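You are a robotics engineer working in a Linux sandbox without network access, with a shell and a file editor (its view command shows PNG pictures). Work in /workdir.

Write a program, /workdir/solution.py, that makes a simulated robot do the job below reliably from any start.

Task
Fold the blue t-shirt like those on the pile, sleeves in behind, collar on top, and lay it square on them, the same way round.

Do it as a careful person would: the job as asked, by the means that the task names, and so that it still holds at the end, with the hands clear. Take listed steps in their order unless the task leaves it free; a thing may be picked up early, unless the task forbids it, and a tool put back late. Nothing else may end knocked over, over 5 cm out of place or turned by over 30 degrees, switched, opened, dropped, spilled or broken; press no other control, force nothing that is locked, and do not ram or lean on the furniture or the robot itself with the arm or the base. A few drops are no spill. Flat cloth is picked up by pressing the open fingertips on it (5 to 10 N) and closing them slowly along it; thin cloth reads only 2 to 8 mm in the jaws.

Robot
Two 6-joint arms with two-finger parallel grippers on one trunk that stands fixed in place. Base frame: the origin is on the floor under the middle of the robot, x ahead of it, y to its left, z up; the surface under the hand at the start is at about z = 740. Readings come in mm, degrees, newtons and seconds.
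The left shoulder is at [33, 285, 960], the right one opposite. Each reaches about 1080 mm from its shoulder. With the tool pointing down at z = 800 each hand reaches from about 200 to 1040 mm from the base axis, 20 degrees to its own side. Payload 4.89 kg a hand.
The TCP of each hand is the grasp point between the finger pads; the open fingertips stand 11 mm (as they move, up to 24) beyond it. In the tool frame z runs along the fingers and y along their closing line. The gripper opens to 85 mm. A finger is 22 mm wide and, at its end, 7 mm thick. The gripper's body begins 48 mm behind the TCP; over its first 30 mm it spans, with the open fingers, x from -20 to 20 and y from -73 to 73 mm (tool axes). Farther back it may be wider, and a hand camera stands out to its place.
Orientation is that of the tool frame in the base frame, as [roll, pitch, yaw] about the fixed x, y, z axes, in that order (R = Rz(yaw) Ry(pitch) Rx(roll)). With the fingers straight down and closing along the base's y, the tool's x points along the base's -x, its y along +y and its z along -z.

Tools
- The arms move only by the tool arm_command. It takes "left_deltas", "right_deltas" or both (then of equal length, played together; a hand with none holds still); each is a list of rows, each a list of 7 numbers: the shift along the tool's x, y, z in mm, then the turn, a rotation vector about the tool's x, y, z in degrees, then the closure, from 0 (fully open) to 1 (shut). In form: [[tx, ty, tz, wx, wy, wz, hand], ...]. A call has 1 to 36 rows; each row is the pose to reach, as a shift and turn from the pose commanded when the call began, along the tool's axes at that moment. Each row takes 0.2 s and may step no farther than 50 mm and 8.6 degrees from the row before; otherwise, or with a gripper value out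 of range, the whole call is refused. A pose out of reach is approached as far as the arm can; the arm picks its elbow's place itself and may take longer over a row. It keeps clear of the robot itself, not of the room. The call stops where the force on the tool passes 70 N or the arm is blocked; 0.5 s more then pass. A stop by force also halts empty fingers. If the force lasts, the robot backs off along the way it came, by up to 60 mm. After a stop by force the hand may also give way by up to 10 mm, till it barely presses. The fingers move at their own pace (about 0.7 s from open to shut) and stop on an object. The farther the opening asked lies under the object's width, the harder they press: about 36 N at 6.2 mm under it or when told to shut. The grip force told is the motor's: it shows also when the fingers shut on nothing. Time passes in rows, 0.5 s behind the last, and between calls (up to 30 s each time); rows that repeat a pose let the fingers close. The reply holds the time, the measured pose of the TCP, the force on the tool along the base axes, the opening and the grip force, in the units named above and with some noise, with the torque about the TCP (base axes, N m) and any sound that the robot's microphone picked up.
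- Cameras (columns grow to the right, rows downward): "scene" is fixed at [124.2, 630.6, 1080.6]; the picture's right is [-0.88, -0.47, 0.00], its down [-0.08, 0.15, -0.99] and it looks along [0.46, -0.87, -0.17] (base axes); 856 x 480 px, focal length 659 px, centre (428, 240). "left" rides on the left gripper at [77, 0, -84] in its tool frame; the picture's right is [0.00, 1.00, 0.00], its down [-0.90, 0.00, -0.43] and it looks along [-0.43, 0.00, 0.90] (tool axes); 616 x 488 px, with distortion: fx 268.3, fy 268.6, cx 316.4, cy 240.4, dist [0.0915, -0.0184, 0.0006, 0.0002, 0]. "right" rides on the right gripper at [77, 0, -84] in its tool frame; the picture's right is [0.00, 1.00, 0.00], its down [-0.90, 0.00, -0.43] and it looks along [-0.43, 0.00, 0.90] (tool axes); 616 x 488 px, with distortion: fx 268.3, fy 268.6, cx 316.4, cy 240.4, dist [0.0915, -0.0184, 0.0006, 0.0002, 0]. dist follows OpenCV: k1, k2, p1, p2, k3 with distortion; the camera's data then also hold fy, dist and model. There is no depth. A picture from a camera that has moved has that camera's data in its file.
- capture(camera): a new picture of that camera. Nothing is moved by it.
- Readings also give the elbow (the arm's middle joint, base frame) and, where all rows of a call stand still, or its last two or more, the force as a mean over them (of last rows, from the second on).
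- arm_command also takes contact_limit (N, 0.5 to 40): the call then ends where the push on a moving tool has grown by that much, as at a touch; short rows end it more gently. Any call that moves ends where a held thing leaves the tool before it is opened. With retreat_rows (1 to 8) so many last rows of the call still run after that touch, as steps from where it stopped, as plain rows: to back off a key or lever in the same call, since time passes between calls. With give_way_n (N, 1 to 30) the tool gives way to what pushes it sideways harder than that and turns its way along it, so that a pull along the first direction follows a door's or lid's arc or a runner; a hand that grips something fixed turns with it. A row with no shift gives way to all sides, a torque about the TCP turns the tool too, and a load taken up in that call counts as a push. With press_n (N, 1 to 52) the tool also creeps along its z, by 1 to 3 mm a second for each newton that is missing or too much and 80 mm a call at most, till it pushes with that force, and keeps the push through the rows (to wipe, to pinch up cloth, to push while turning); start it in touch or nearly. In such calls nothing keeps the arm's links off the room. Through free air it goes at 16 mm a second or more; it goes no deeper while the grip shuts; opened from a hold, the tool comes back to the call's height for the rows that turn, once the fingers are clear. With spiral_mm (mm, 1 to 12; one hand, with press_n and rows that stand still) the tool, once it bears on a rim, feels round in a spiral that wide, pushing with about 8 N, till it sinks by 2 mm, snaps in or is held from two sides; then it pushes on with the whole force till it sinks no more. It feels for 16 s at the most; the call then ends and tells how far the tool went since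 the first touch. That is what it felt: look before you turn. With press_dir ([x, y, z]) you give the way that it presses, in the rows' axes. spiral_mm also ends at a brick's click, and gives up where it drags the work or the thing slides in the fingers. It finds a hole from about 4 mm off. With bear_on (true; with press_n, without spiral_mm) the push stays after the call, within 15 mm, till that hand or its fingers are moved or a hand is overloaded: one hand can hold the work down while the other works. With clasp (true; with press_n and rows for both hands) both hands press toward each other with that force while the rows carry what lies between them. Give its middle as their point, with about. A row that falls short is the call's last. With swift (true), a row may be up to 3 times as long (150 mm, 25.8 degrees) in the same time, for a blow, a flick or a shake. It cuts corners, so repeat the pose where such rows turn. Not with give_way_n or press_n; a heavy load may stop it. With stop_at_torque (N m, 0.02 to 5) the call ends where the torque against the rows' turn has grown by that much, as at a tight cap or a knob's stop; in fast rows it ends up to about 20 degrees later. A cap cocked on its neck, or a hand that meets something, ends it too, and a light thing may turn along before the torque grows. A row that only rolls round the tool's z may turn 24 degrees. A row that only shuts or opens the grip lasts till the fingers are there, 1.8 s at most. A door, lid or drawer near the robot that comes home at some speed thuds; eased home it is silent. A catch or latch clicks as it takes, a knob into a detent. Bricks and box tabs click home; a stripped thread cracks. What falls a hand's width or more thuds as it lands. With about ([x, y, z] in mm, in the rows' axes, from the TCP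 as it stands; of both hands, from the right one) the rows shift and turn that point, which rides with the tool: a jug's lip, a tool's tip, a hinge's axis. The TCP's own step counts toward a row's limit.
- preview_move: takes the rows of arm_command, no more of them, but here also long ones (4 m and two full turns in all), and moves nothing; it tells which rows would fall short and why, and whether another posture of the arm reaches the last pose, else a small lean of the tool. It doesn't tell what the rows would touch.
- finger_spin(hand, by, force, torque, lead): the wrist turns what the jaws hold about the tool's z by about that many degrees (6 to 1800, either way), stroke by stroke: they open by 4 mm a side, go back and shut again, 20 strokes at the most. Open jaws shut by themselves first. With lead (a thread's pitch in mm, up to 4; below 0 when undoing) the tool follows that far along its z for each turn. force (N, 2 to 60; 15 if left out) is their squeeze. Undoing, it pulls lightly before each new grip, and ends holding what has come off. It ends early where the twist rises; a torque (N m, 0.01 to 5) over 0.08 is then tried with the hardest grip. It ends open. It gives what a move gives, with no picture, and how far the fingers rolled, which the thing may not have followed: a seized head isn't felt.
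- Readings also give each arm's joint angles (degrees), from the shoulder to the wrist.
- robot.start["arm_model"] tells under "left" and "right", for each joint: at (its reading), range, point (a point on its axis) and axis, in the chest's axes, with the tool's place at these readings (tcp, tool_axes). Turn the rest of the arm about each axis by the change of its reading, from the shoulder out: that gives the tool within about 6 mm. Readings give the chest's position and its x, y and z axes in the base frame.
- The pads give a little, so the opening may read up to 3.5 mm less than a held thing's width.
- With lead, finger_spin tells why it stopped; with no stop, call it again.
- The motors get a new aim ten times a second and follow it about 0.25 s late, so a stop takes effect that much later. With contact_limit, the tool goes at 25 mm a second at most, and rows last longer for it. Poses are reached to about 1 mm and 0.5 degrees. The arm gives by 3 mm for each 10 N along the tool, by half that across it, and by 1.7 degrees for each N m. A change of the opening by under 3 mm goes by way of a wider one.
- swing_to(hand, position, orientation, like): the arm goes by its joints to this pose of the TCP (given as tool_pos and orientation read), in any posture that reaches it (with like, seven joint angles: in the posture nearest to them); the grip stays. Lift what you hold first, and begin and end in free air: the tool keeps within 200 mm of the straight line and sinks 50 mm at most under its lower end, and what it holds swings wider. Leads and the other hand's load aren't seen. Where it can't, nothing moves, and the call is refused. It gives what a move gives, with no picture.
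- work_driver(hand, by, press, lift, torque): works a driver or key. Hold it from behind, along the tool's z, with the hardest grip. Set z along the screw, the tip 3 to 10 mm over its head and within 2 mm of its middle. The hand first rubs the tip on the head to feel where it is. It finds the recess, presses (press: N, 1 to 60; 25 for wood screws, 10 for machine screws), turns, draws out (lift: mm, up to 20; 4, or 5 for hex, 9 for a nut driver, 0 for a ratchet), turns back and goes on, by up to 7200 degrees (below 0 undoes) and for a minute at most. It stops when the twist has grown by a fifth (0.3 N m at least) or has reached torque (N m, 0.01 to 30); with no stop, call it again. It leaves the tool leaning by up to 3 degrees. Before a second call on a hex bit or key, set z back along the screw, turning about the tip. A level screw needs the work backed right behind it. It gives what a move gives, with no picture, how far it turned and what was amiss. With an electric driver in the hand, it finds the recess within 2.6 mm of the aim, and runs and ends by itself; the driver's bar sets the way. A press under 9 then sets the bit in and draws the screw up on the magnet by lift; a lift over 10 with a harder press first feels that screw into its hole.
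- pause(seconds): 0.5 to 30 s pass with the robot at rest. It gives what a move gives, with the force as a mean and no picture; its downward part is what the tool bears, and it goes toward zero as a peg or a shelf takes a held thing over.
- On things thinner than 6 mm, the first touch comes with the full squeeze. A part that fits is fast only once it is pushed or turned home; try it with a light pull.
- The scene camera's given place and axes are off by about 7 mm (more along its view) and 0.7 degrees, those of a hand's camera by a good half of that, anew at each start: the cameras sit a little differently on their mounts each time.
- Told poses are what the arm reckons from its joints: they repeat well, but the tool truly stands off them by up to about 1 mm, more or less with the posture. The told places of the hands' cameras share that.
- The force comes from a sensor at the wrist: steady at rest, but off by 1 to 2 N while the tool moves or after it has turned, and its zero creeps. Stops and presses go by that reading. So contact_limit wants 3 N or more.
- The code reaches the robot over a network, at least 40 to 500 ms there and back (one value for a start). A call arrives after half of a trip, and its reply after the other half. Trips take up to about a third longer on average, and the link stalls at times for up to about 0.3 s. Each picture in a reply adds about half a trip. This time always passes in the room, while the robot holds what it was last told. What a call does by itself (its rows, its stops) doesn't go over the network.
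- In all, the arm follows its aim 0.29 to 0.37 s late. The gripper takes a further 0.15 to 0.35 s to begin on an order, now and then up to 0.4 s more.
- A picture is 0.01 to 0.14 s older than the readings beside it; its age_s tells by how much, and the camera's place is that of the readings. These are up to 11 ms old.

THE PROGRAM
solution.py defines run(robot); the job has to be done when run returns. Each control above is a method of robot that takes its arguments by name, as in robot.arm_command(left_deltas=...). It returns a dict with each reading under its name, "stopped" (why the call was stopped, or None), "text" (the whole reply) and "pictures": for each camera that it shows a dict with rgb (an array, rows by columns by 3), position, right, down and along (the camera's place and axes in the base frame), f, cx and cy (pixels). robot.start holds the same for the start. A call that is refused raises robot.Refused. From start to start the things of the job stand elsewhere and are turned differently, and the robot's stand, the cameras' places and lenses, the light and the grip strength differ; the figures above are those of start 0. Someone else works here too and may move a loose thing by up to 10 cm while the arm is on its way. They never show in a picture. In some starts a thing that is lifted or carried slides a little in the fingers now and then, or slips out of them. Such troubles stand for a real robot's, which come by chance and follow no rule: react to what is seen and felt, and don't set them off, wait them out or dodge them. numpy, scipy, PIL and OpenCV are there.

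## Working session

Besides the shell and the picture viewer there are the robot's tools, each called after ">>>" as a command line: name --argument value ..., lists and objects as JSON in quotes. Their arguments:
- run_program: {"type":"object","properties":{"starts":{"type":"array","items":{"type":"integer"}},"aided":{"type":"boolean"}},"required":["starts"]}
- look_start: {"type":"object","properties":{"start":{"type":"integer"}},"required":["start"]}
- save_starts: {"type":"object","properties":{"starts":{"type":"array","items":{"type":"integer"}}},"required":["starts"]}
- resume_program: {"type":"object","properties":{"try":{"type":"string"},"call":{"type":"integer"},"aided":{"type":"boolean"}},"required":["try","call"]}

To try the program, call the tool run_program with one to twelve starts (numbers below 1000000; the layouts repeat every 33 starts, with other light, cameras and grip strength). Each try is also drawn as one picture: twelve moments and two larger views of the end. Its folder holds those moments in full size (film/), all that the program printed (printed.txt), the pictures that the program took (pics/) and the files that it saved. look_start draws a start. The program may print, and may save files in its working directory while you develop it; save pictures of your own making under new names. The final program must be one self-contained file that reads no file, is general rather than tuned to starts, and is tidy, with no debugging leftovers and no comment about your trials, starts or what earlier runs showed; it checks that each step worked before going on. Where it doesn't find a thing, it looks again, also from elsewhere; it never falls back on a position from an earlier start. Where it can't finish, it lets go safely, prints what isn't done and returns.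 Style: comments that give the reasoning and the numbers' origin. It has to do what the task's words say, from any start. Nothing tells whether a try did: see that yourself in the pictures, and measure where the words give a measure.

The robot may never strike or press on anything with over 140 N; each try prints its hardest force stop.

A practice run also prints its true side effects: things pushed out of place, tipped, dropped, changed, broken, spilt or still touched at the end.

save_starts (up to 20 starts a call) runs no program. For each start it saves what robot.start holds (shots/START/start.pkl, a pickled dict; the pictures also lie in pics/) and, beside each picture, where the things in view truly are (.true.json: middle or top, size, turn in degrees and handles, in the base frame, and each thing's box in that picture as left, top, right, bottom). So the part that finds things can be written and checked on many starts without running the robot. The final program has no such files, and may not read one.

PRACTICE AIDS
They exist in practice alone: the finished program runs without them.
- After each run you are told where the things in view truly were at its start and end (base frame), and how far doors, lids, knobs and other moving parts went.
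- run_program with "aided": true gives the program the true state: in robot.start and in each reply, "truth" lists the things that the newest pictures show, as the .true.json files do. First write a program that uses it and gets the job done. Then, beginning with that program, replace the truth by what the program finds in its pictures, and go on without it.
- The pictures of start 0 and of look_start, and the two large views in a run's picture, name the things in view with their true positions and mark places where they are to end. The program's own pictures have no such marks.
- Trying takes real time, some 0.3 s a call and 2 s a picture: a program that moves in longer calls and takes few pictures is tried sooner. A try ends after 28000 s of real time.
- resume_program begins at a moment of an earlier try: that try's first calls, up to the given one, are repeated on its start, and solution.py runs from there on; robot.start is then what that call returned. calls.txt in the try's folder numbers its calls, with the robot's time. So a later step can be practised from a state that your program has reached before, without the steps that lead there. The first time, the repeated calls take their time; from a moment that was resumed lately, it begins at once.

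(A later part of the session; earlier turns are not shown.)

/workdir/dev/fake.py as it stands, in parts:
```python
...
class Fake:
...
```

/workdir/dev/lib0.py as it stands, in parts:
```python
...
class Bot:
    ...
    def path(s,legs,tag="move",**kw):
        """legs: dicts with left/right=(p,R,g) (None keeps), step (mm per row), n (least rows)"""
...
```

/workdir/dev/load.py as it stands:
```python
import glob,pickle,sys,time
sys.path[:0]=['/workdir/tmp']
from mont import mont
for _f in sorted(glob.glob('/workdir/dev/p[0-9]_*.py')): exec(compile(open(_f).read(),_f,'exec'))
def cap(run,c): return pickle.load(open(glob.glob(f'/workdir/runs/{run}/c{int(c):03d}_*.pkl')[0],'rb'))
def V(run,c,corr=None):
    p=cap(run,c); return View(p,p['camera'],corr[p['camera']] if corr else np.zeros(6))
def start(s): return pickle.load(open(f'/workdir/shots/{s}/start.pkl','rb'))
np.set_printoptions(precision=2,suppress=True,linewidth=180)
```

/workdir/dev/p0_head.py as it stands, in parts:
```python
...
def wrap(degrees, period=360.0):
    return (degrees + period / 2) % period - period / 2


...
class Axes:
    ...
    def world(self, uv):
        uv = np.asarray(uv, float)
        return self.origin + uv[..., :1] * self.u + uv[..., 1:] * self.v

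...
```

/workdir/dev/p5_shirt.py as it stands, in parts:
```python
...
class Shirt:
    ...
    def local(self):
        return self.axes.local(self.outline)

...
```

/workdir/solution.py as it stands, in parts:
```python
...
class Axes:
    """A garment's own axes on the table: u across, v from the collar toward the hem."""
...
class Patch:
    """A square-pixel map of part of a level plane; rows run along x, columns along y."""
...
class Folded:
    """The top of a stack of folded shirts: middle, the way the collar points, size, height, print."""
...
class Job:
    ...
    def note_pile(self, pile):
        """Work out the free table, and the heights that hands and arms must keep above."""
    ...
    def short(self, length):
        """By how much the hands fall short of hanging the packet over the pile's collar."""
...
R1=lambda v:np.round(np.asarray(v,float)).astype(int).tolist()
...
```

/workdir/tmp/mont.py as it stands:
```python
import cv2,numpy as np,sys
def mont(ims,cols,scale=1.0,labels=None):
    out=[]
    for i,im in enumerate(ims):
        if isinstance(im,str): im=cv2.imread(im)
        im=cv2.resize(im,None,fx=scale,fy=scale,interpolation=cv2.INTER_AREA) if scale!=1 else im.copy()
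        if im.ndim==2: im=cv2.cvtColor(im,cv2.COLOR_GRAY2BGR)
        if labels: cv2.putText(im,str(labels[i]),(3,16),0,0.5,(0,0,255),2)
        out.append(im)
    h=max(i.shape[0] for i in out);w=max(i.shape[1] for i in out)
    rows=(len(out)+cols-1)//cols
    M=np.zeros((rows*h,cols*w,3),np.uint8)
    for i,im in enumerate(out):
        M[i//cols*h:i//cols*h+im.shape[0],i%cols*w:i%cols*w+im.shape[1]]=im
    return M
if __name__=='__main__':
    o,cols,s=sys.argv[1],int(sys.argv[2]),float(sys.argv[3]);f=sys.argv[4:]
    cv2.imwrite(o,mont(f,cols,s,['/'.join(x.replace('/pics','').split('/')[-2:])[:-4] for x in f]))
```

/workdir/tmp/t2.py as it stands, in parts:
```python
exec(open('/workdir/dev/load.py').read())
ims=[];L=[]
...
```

```bash
cd /workdir/tmp; rm -f a.png; time python spots.py 2 10 15 22 29 31 7 6 18 24 9 14 | cut -c1-200; cat > t.py <<'E'
import sys,os; sys.path[:0]=['/workdir','/workdir/dev','/workdir/tmp']
import solution as S,fake,numpy as np,pickle
from solution import *
for n in range(33):
    M=pickle.load(open(f'/workdir/tmp/maps/{n}.pkl','rb')); j=Job(fake.Fake(n,vars(S)))
    j.map=Patch(M['c'],800,4.); j.top=M['top']; p=Folded.__new__(Folded); vars(p).update(M['pile']); p.axes=Axes(*p.axes); j.note_pile(p)
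    print(n,R1(p.axes.origin),round(p.axes.collar),j.short(222),end=' | ')
E
python t.py
```

```text
2 [605, -46] 41 [([823, 336], 100, 2126, -28), ([1069, 14], 330, 223, -22), ([823, -392], 260, 3135, -34), ([843, 256], 100, 2159, -23), ([1135, 105], 350, 9718, -23), ([985, -163], 20, 138, -48)]
10 [572, 134] 29 [([1083, 19], 20, 211, 17), ([822, -269], 260, 1089, -4), ([711, -243], 240, 72, -4), ([1006, 105], 40, 179, 16), ([822, -189], 260, 2120, -14), ([1117, -75], 0, 5849, -8)]
15 [750, 432] -12 [([839, 278], 80, 138, 20), ([804, 258], 100, 1160, 20), ([784, -190], 260, 142, 4), ([1035, 66], 350, 21330, 28), ([839, -190], 280, 163, 13), ([1026, 98], 20, 5356, 12)]
22 [478, 528] 35 [([694, 505], 100, 154, 14), ([583, 459], 120, 106, 6), ([734, 425], 100, 132, -20), ([829, 465], 80, 7038, 12), ([985, 213], 350, 10687, 14), ([623, 399], 120, 115, -23)]
29 [613, 474] 50 [([1075, 165], 340, 12434, -54), ([774, 513], 100, 7056, -76), ([1115, 105], 340, 9583, -68), ([978, 439], 40, 38509, -48), ([1089, 279], 0, 25865, -57), ([834, 473], 100, 11711, -59)
31 [849, 276] -6 [([1070, -73], 10, 16015, 8), ([874, -344], 280, 180, 4), ([1070, -108], 350, 20168, 12), ([818, -324], 260, 2165, -16), ([1064, -2], 30, 12492, 8), ([1130, -68], 350, 34300, 16)]
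7 [508, 251] 53 [([623, -208], 240, 29, 28), ([643, 209], 120, 60, 14), ([694, -233], 260, 60, 4)]
6 [510, 74] 5 [([718, -339], 250, 52, 24), ([650, -488], 280, 69, 32), ([614, -508], 260, 56, 28), ([694, -508], 260, 87, 32), ([794, -288], 260, 105, 41)]
18 [598, 292] 5 [([618, 141], 100, 28, 44), ([638, -307], 260, 24, 36)]
24 [537, 63] 19 [([317, -328], 200, 27, 22), ([619, -508], 280, 79, 23), ([627, -498], 250, 57, 22), ([681, -511], 270, 79, 25)]
9 [667, 248] -5 [([719, -352], 260, 1053, 32), ([755, -352], 280, 51, 32), ([755, 96], 80, 63, 32), ([628, -326], 240, 1042, 12)]
14 [409, 0] -6 [([626, -403], 250, 30, 36), ([552, -447], 240, 31, 34), ([741, -356], 270, 63, 44)]
0 [497, 308] -2 0.0 | 1 [421, 245] -10 0.0 | 2 [605, -46] 41 0.0 | 3 [590, 349] -3 0.0 | 4 [459, 179] -4 0.0 | 5 [537, 85] -16 0.0 | 6 [510, 74] 5 0.0 | 7 [508, 251] 53 0.0 | 8 [564, 228] -2 0.0 | 9 [667, 248] -5 0.0 | 10 [572, 134] 29 0.0 | 11 [379, 263] 8 0.0 | 12 [452, 258] 1 0.0 | 13 [391, 146] 2 0.0 | 14 [409, 0] -6 0.0 | 15 [750, 432] -12 9.0 | 16 [567, 275] -5 0.0 | 17 [458, 115] -6 0.0 | 18 [598, 292] 5 0.0 | 19 [496, 244] -9 0.0 | 20 [533, 283] 5 0.0 | 21 [545, 131] -2 0.0 | 22 [478, 528] 35 15.0 | 23 [562, 201] -4 0.0 | 24 [537, 63] 19 0.0 | 25 [516, 174] -1 0.0 | 26 [507, 236] -12 0.0 | 27 [371, 160] 3 0.0 | 28 [446, 134] -1 0.0 | 29 [613, 474] 50 60.0 | 30 [542, 167] 2 0.0 | 31 [849, 276] -6 0.0 | 32 [617, 243] -8 0.0 | 
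real	1m30.171s
user	2m54.144s
sys	0m0.562s
```

View /workdir/tmp/a.png

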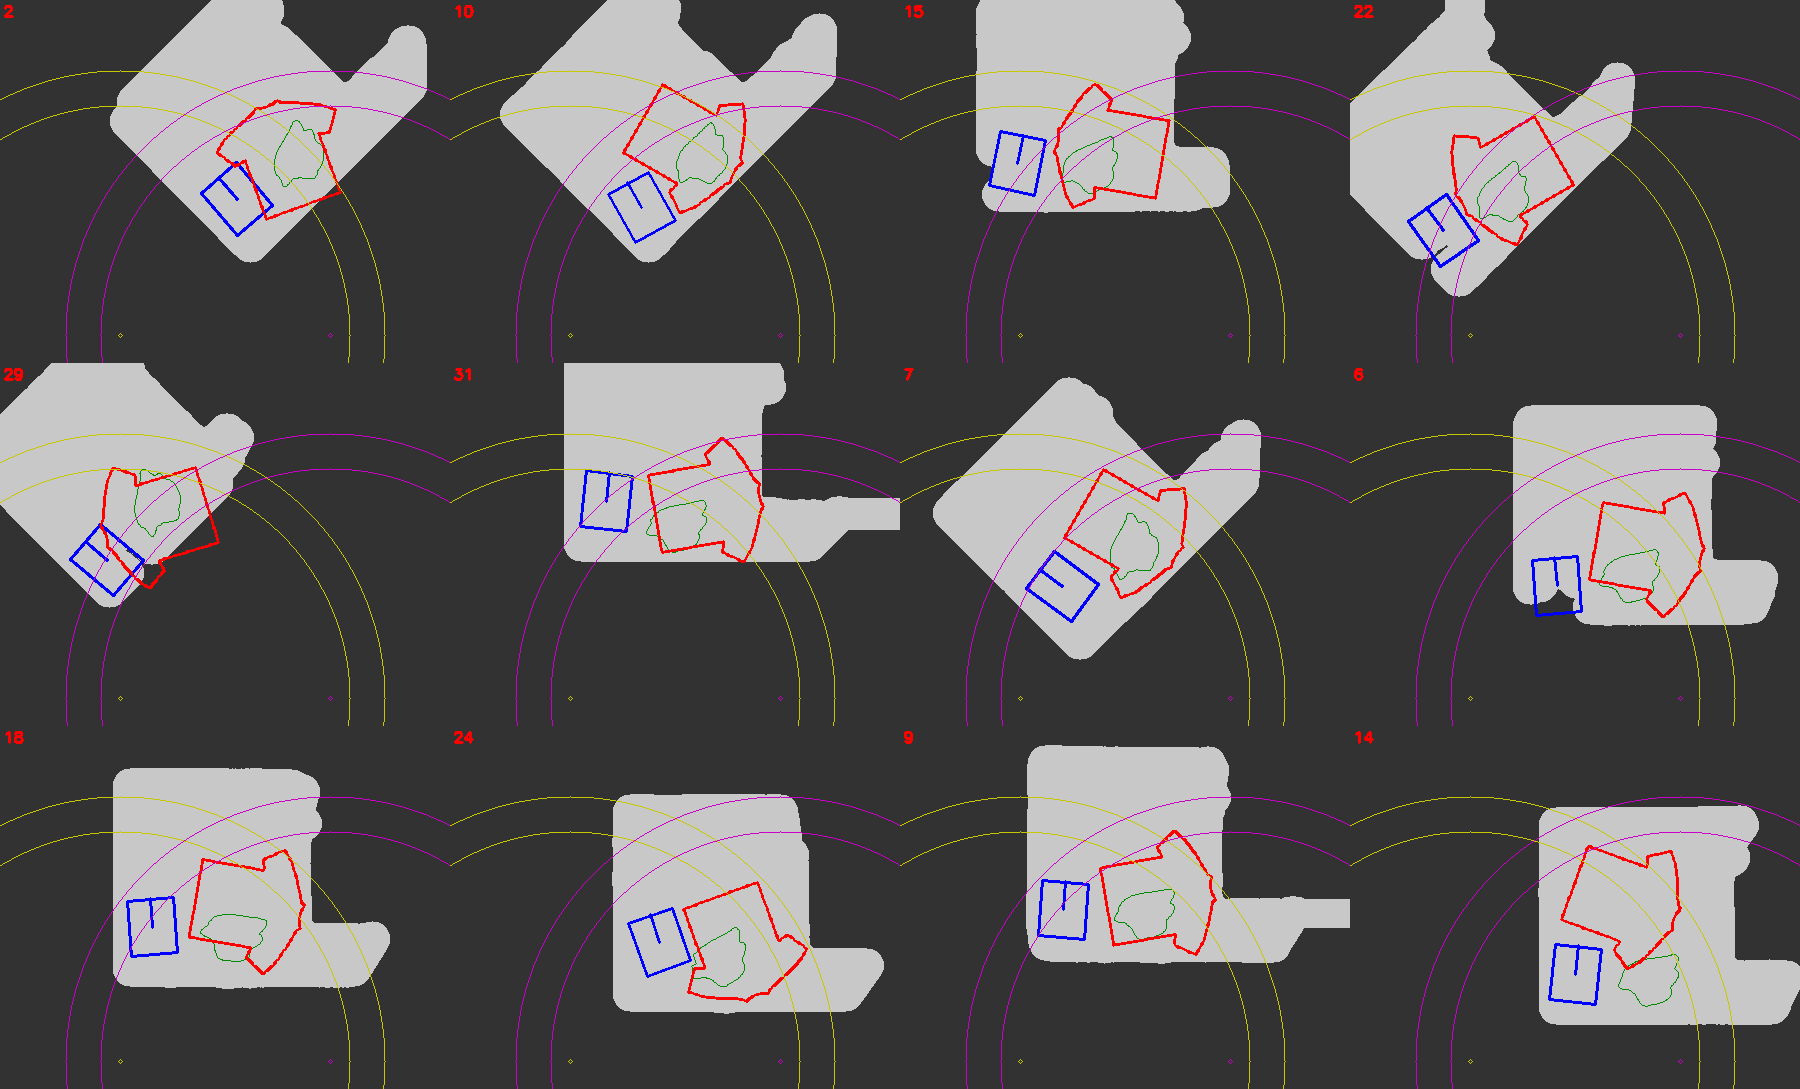

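```bash
cd /workdir/tmp; cat > t.py <<'E'
exec(open('/workdir/dev/load.py').read())
import re
for f in sorted(glob.glob('/workdir/runs/025_start*/log.txt')):
    L=[l.strip() for l in open(f) if l[0]=='#']; sp=[l for l in L if l.startswith('#spot')]
    if not sp: continue
    m=re.search(r'(\[.*\]) (\S+)',sp[0]); S=Axes(eval(m[1]),float(m[2])); out=[]
    for l in L:
        if l.startswith('#hold lay_by'): P=eval(l[l.index('['):]); side=np.sign(S.local(np.mean(P[1][1],0)[:2])[0]); c=l.split()[2]
        if l.startswith('#hold open'): side=0
        if l.startswith('#hold fold') or l.startswith('#hold turn'): break
        if l.startswith('#taut'): tt=l[6:-4]
        m=re.search(r'#shirt \d+ (\[.*?\]) (\S+) spread (\S+)',l)
        if m and float(m[3])>.7 and side:
            A=Axes(eval(m[1]),float(m[2])); d=S.local(A.world((0,216)))-[0,216]; out.append(f'c{c} t{tt} s{m[3]} du{d[0]*side:.0f} dv{d[1]:.0f} a{wrap(A.collar-S.collar)*side:.0f} |')
    print(f.split('start')[1][:3],int(S.collar),*out)
E
python t.py
```

```text
170 190 c12.5 t277 342 F s0.96 du18 dv6 a-3 | c11.4 t276 343 F s0.93 du16 dv9 a1 | c11.3 t280 343 F s0.98 du22 dv17 a-3 |
172 240 c16.4 t275 344 F s0.97 du21 dv28 a-6 |
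174 300 c12.5 t278 343 F s0.97 du32 dv17 a-0 | c10.7 t277 343 F s0.91 du43 dv3 a8 | c5.4 t277 344 F s0.97 du25 dv11 a-3 |
176 250 c14.5 t278 340  s0.85 du31 dv14 a1 | c12.3 t280 343 F s0.97 du19 dv-8 a4 |
178 250 c21.6 t277 343 F s0.97 du35 dv23 a-6 | c18.9 t275 344 F s0.94 du15 dv7 a2 |
183 100 c4.2 t275 310  s0.87 du63 dv10 a-7 | c4.2 t279 342 F s0.94 du15 dv2 a3 | c6.1 t279 344 F s0.98 du13 dv13 a-3 |
184 240 c5.1 t281 303  s0.75 du46 dv8 a6 | c3.3 t278 343 F s0.91 du24 dv16 a-8 | c3.3 t279 343 F s0.97 du19 dv-6 a-0 |
186 270 c8.7 t278 343 F s1.00 du34 dv4 a2 | c7.9 t278 344 F s0.98 du16 dv-3 a5 | c1.5 t276 343 F s1.00 du13 dv11 a-1 |
188 270 c12.9 t278 343 F s0.89 du27 dv25 a-8 | c10.0 t279 343 F s0.95 du19 dv16 a-4 |
191 190 c28.0 t278 334  s0.87 du31 dv6 a-1 | c18.0 t279 343 F s0.95 du36 dv8 a2 | c4.9 t279 344 F s1.00 du15 dv11 a-4 |
193 240
197 200 c21.9 t280 342 F s0.99 du25 dv14 a1 | c35.4 t280 343 F s0.94 du28 dv-10 a9 | c24.1 t279 343 F s1.00 du14 dv9 a-2 |
```

```bash
cd /workdir/tmp; rm -f a.png; python seq.py a.png 215 8 1,2,3,4 025_start170 025_start174 025_start183 025_start184 025_start186 025_start191 025_start197 025_start178
```

```text
(no output)
```

View /workdir/tmp/a.png

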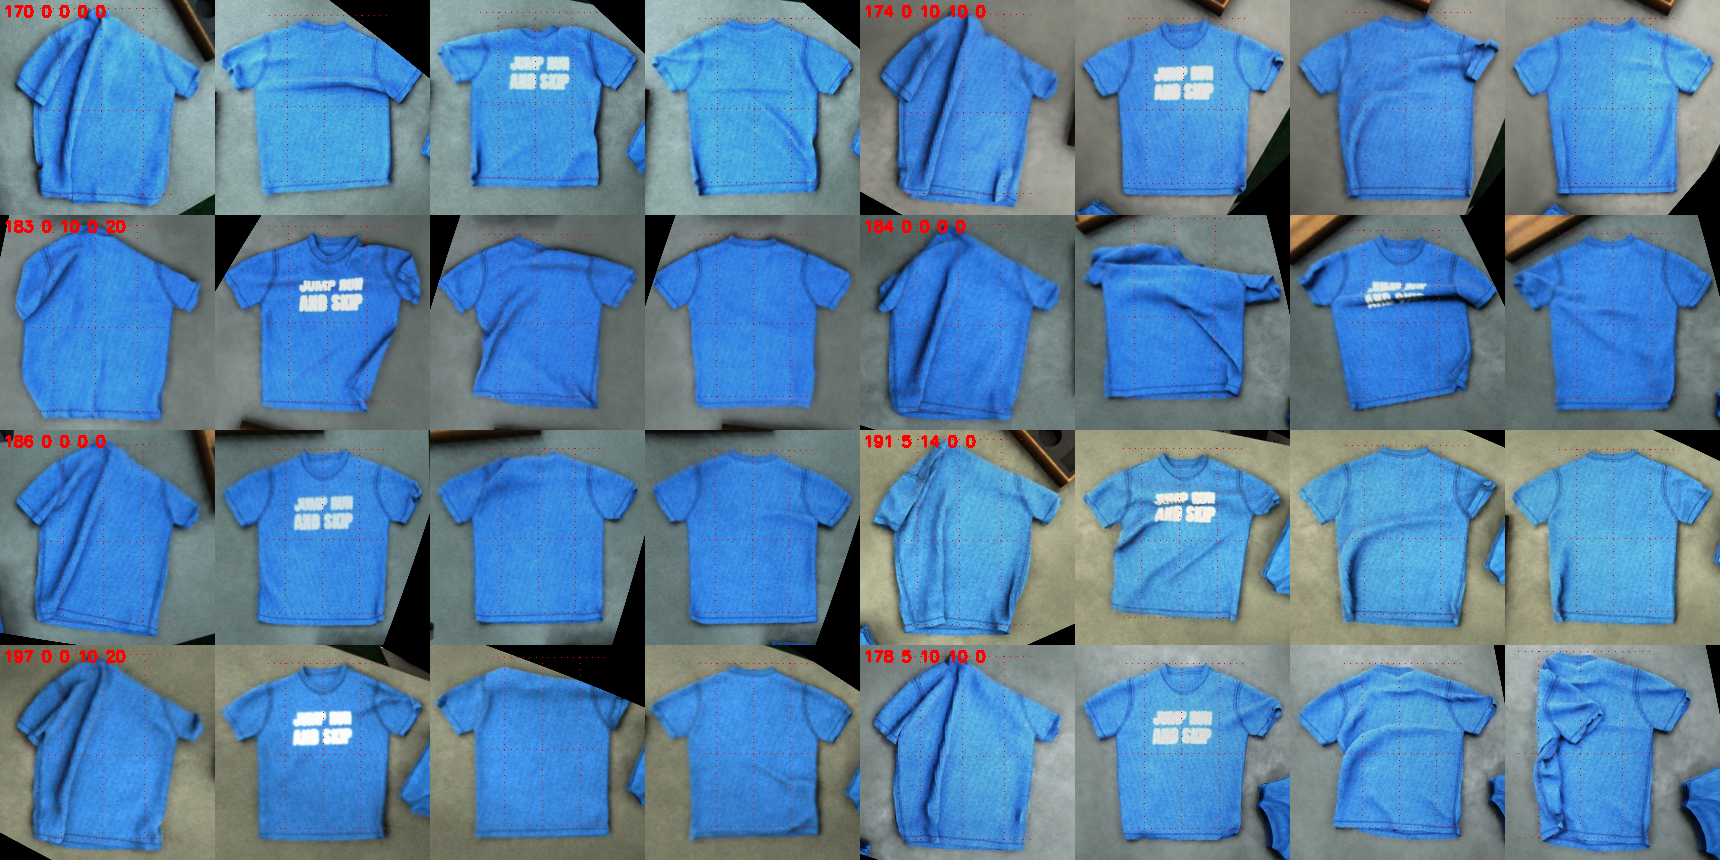

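```bash
cd /workdir/runs; ls 023_start106 | head -30 | tr '\n' ' '; grep -n -i -B4 -A1 "stop" 023_start106/log.txt | cut -c1-420 | tail -12; tail -3 023_start106/calls.txt | cut -c1-300
```

```text
c002_left.pkl c003_right.pkl c005_left.pkl c006_right.pkl c009_left.pkl c010_right.pkl c013_left.pkl c014_right.pkl c017_left.pkl c018_right.pkl c020_left.pkl c021_right.pkl c027_scene.pkl c030_scene.pkl c034_left.pkl c035_right.pkl c041_scene.pkl c044_scene.pkl c048_left.pkl c049_right.pkl c051_left.pkl c052_right.pkl c054_left.pkl c055_right.pkl c057_left.pkl c058_right.pkl c064_scene.pkl c065_left.pkl c066_right.pkl c070_left.pkl 49-39 arm_c 6 {'press_n': 6.5, 'press_dir': [0.0052359638314195805, -0.005235892058123137, 0.9999725846827563]} t=90.5 w=266 |L p 606 71 767 f -1.1 2.5 6.0 g 3.5 |R p 620 -155 766 f -2.0 -2.3 7.0 g 2.9
50-#width [3.5, 2.9]
51-40 arm_c 17  t=94.9 w=295 |L p 835 222 1191 f 0.2 1.4 1.8 g 3.5 |R p 950 -8 1182 f 0.3 -0.6 -2.0 g 2.9
52-41 capture scene {'own_corners': [[960.0, -5.0, 1175.0], [834.0, 211.0, 1183.0], [805.0, 288.0, 848.0], [1030.0, -1.0, 837.0]], 'neck': [905.0, 129.0, 770.0], 'lies_open': 0.15, 'top_z': 1190.0}
53:42 arm_c 7 {'contact_limit': 3} t=97.4 w=309 |L p 828 235 1191 f 1.9 -2.5 0.2 g 3.5 |R p 958 -21 1182 f -1.2 2.0 -0.1 g 2.9 stopped in row 6 (left hand): the force on the tool changed by as much as was asked; the commanded pose now lies on the row's line, as far along as th
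54-#taut 255 284 True
--
132-107 arm_c 15  t=224.3 w=927 |L p 500 132 843 f 1.3 -0.6 -0.8 g 6.4 |R p 397 203 844 f -0.2 -0.1 0.7 g 1.9
133-108 capture scene {'own_corners': [[470.0, 346.0, 762.0], [598.0, 242.0, 811.0], [581.0, 261.0, 818.0], [500.0, 354.0, 803.0]], 'neck': [593.0, 346.0, 787.0], 'lies_open': 0.32, 'top_z': 840.0}
134-109 arm_c 3  t=227.2 w=949 |L p 490 120 848 f 1.1 -1.1 -2.1 g 30.4 |R p 387 191 852 f -0.3 -0.4 0.7 g 30.1
135-110 arm_c 4  t=228.9 w=956 |L p 484 110 907 f 0.7 -1.1 -2.3 g 30.4 |R p 382 184 906 f -0.6 -0.4 -0.2 g 30.1
136:111 arm_c 26  t=233.9 w=960 |L p 485 284 1012 f 0.2 -0.9 0.4 g 85.1 |R p 512 201 1018 f -2.7 1.7 -1.1 g 85.1 stops so far: 1, the hardest at 81 N stopped in row 21 (right hand): the force on the tool passed its limit at 81 N (the readings are from after the stop) (hand on the other arm); the com
109 227.2 s arm_command
110 228.9 s arm_command
111 233.9 s arm_command
```

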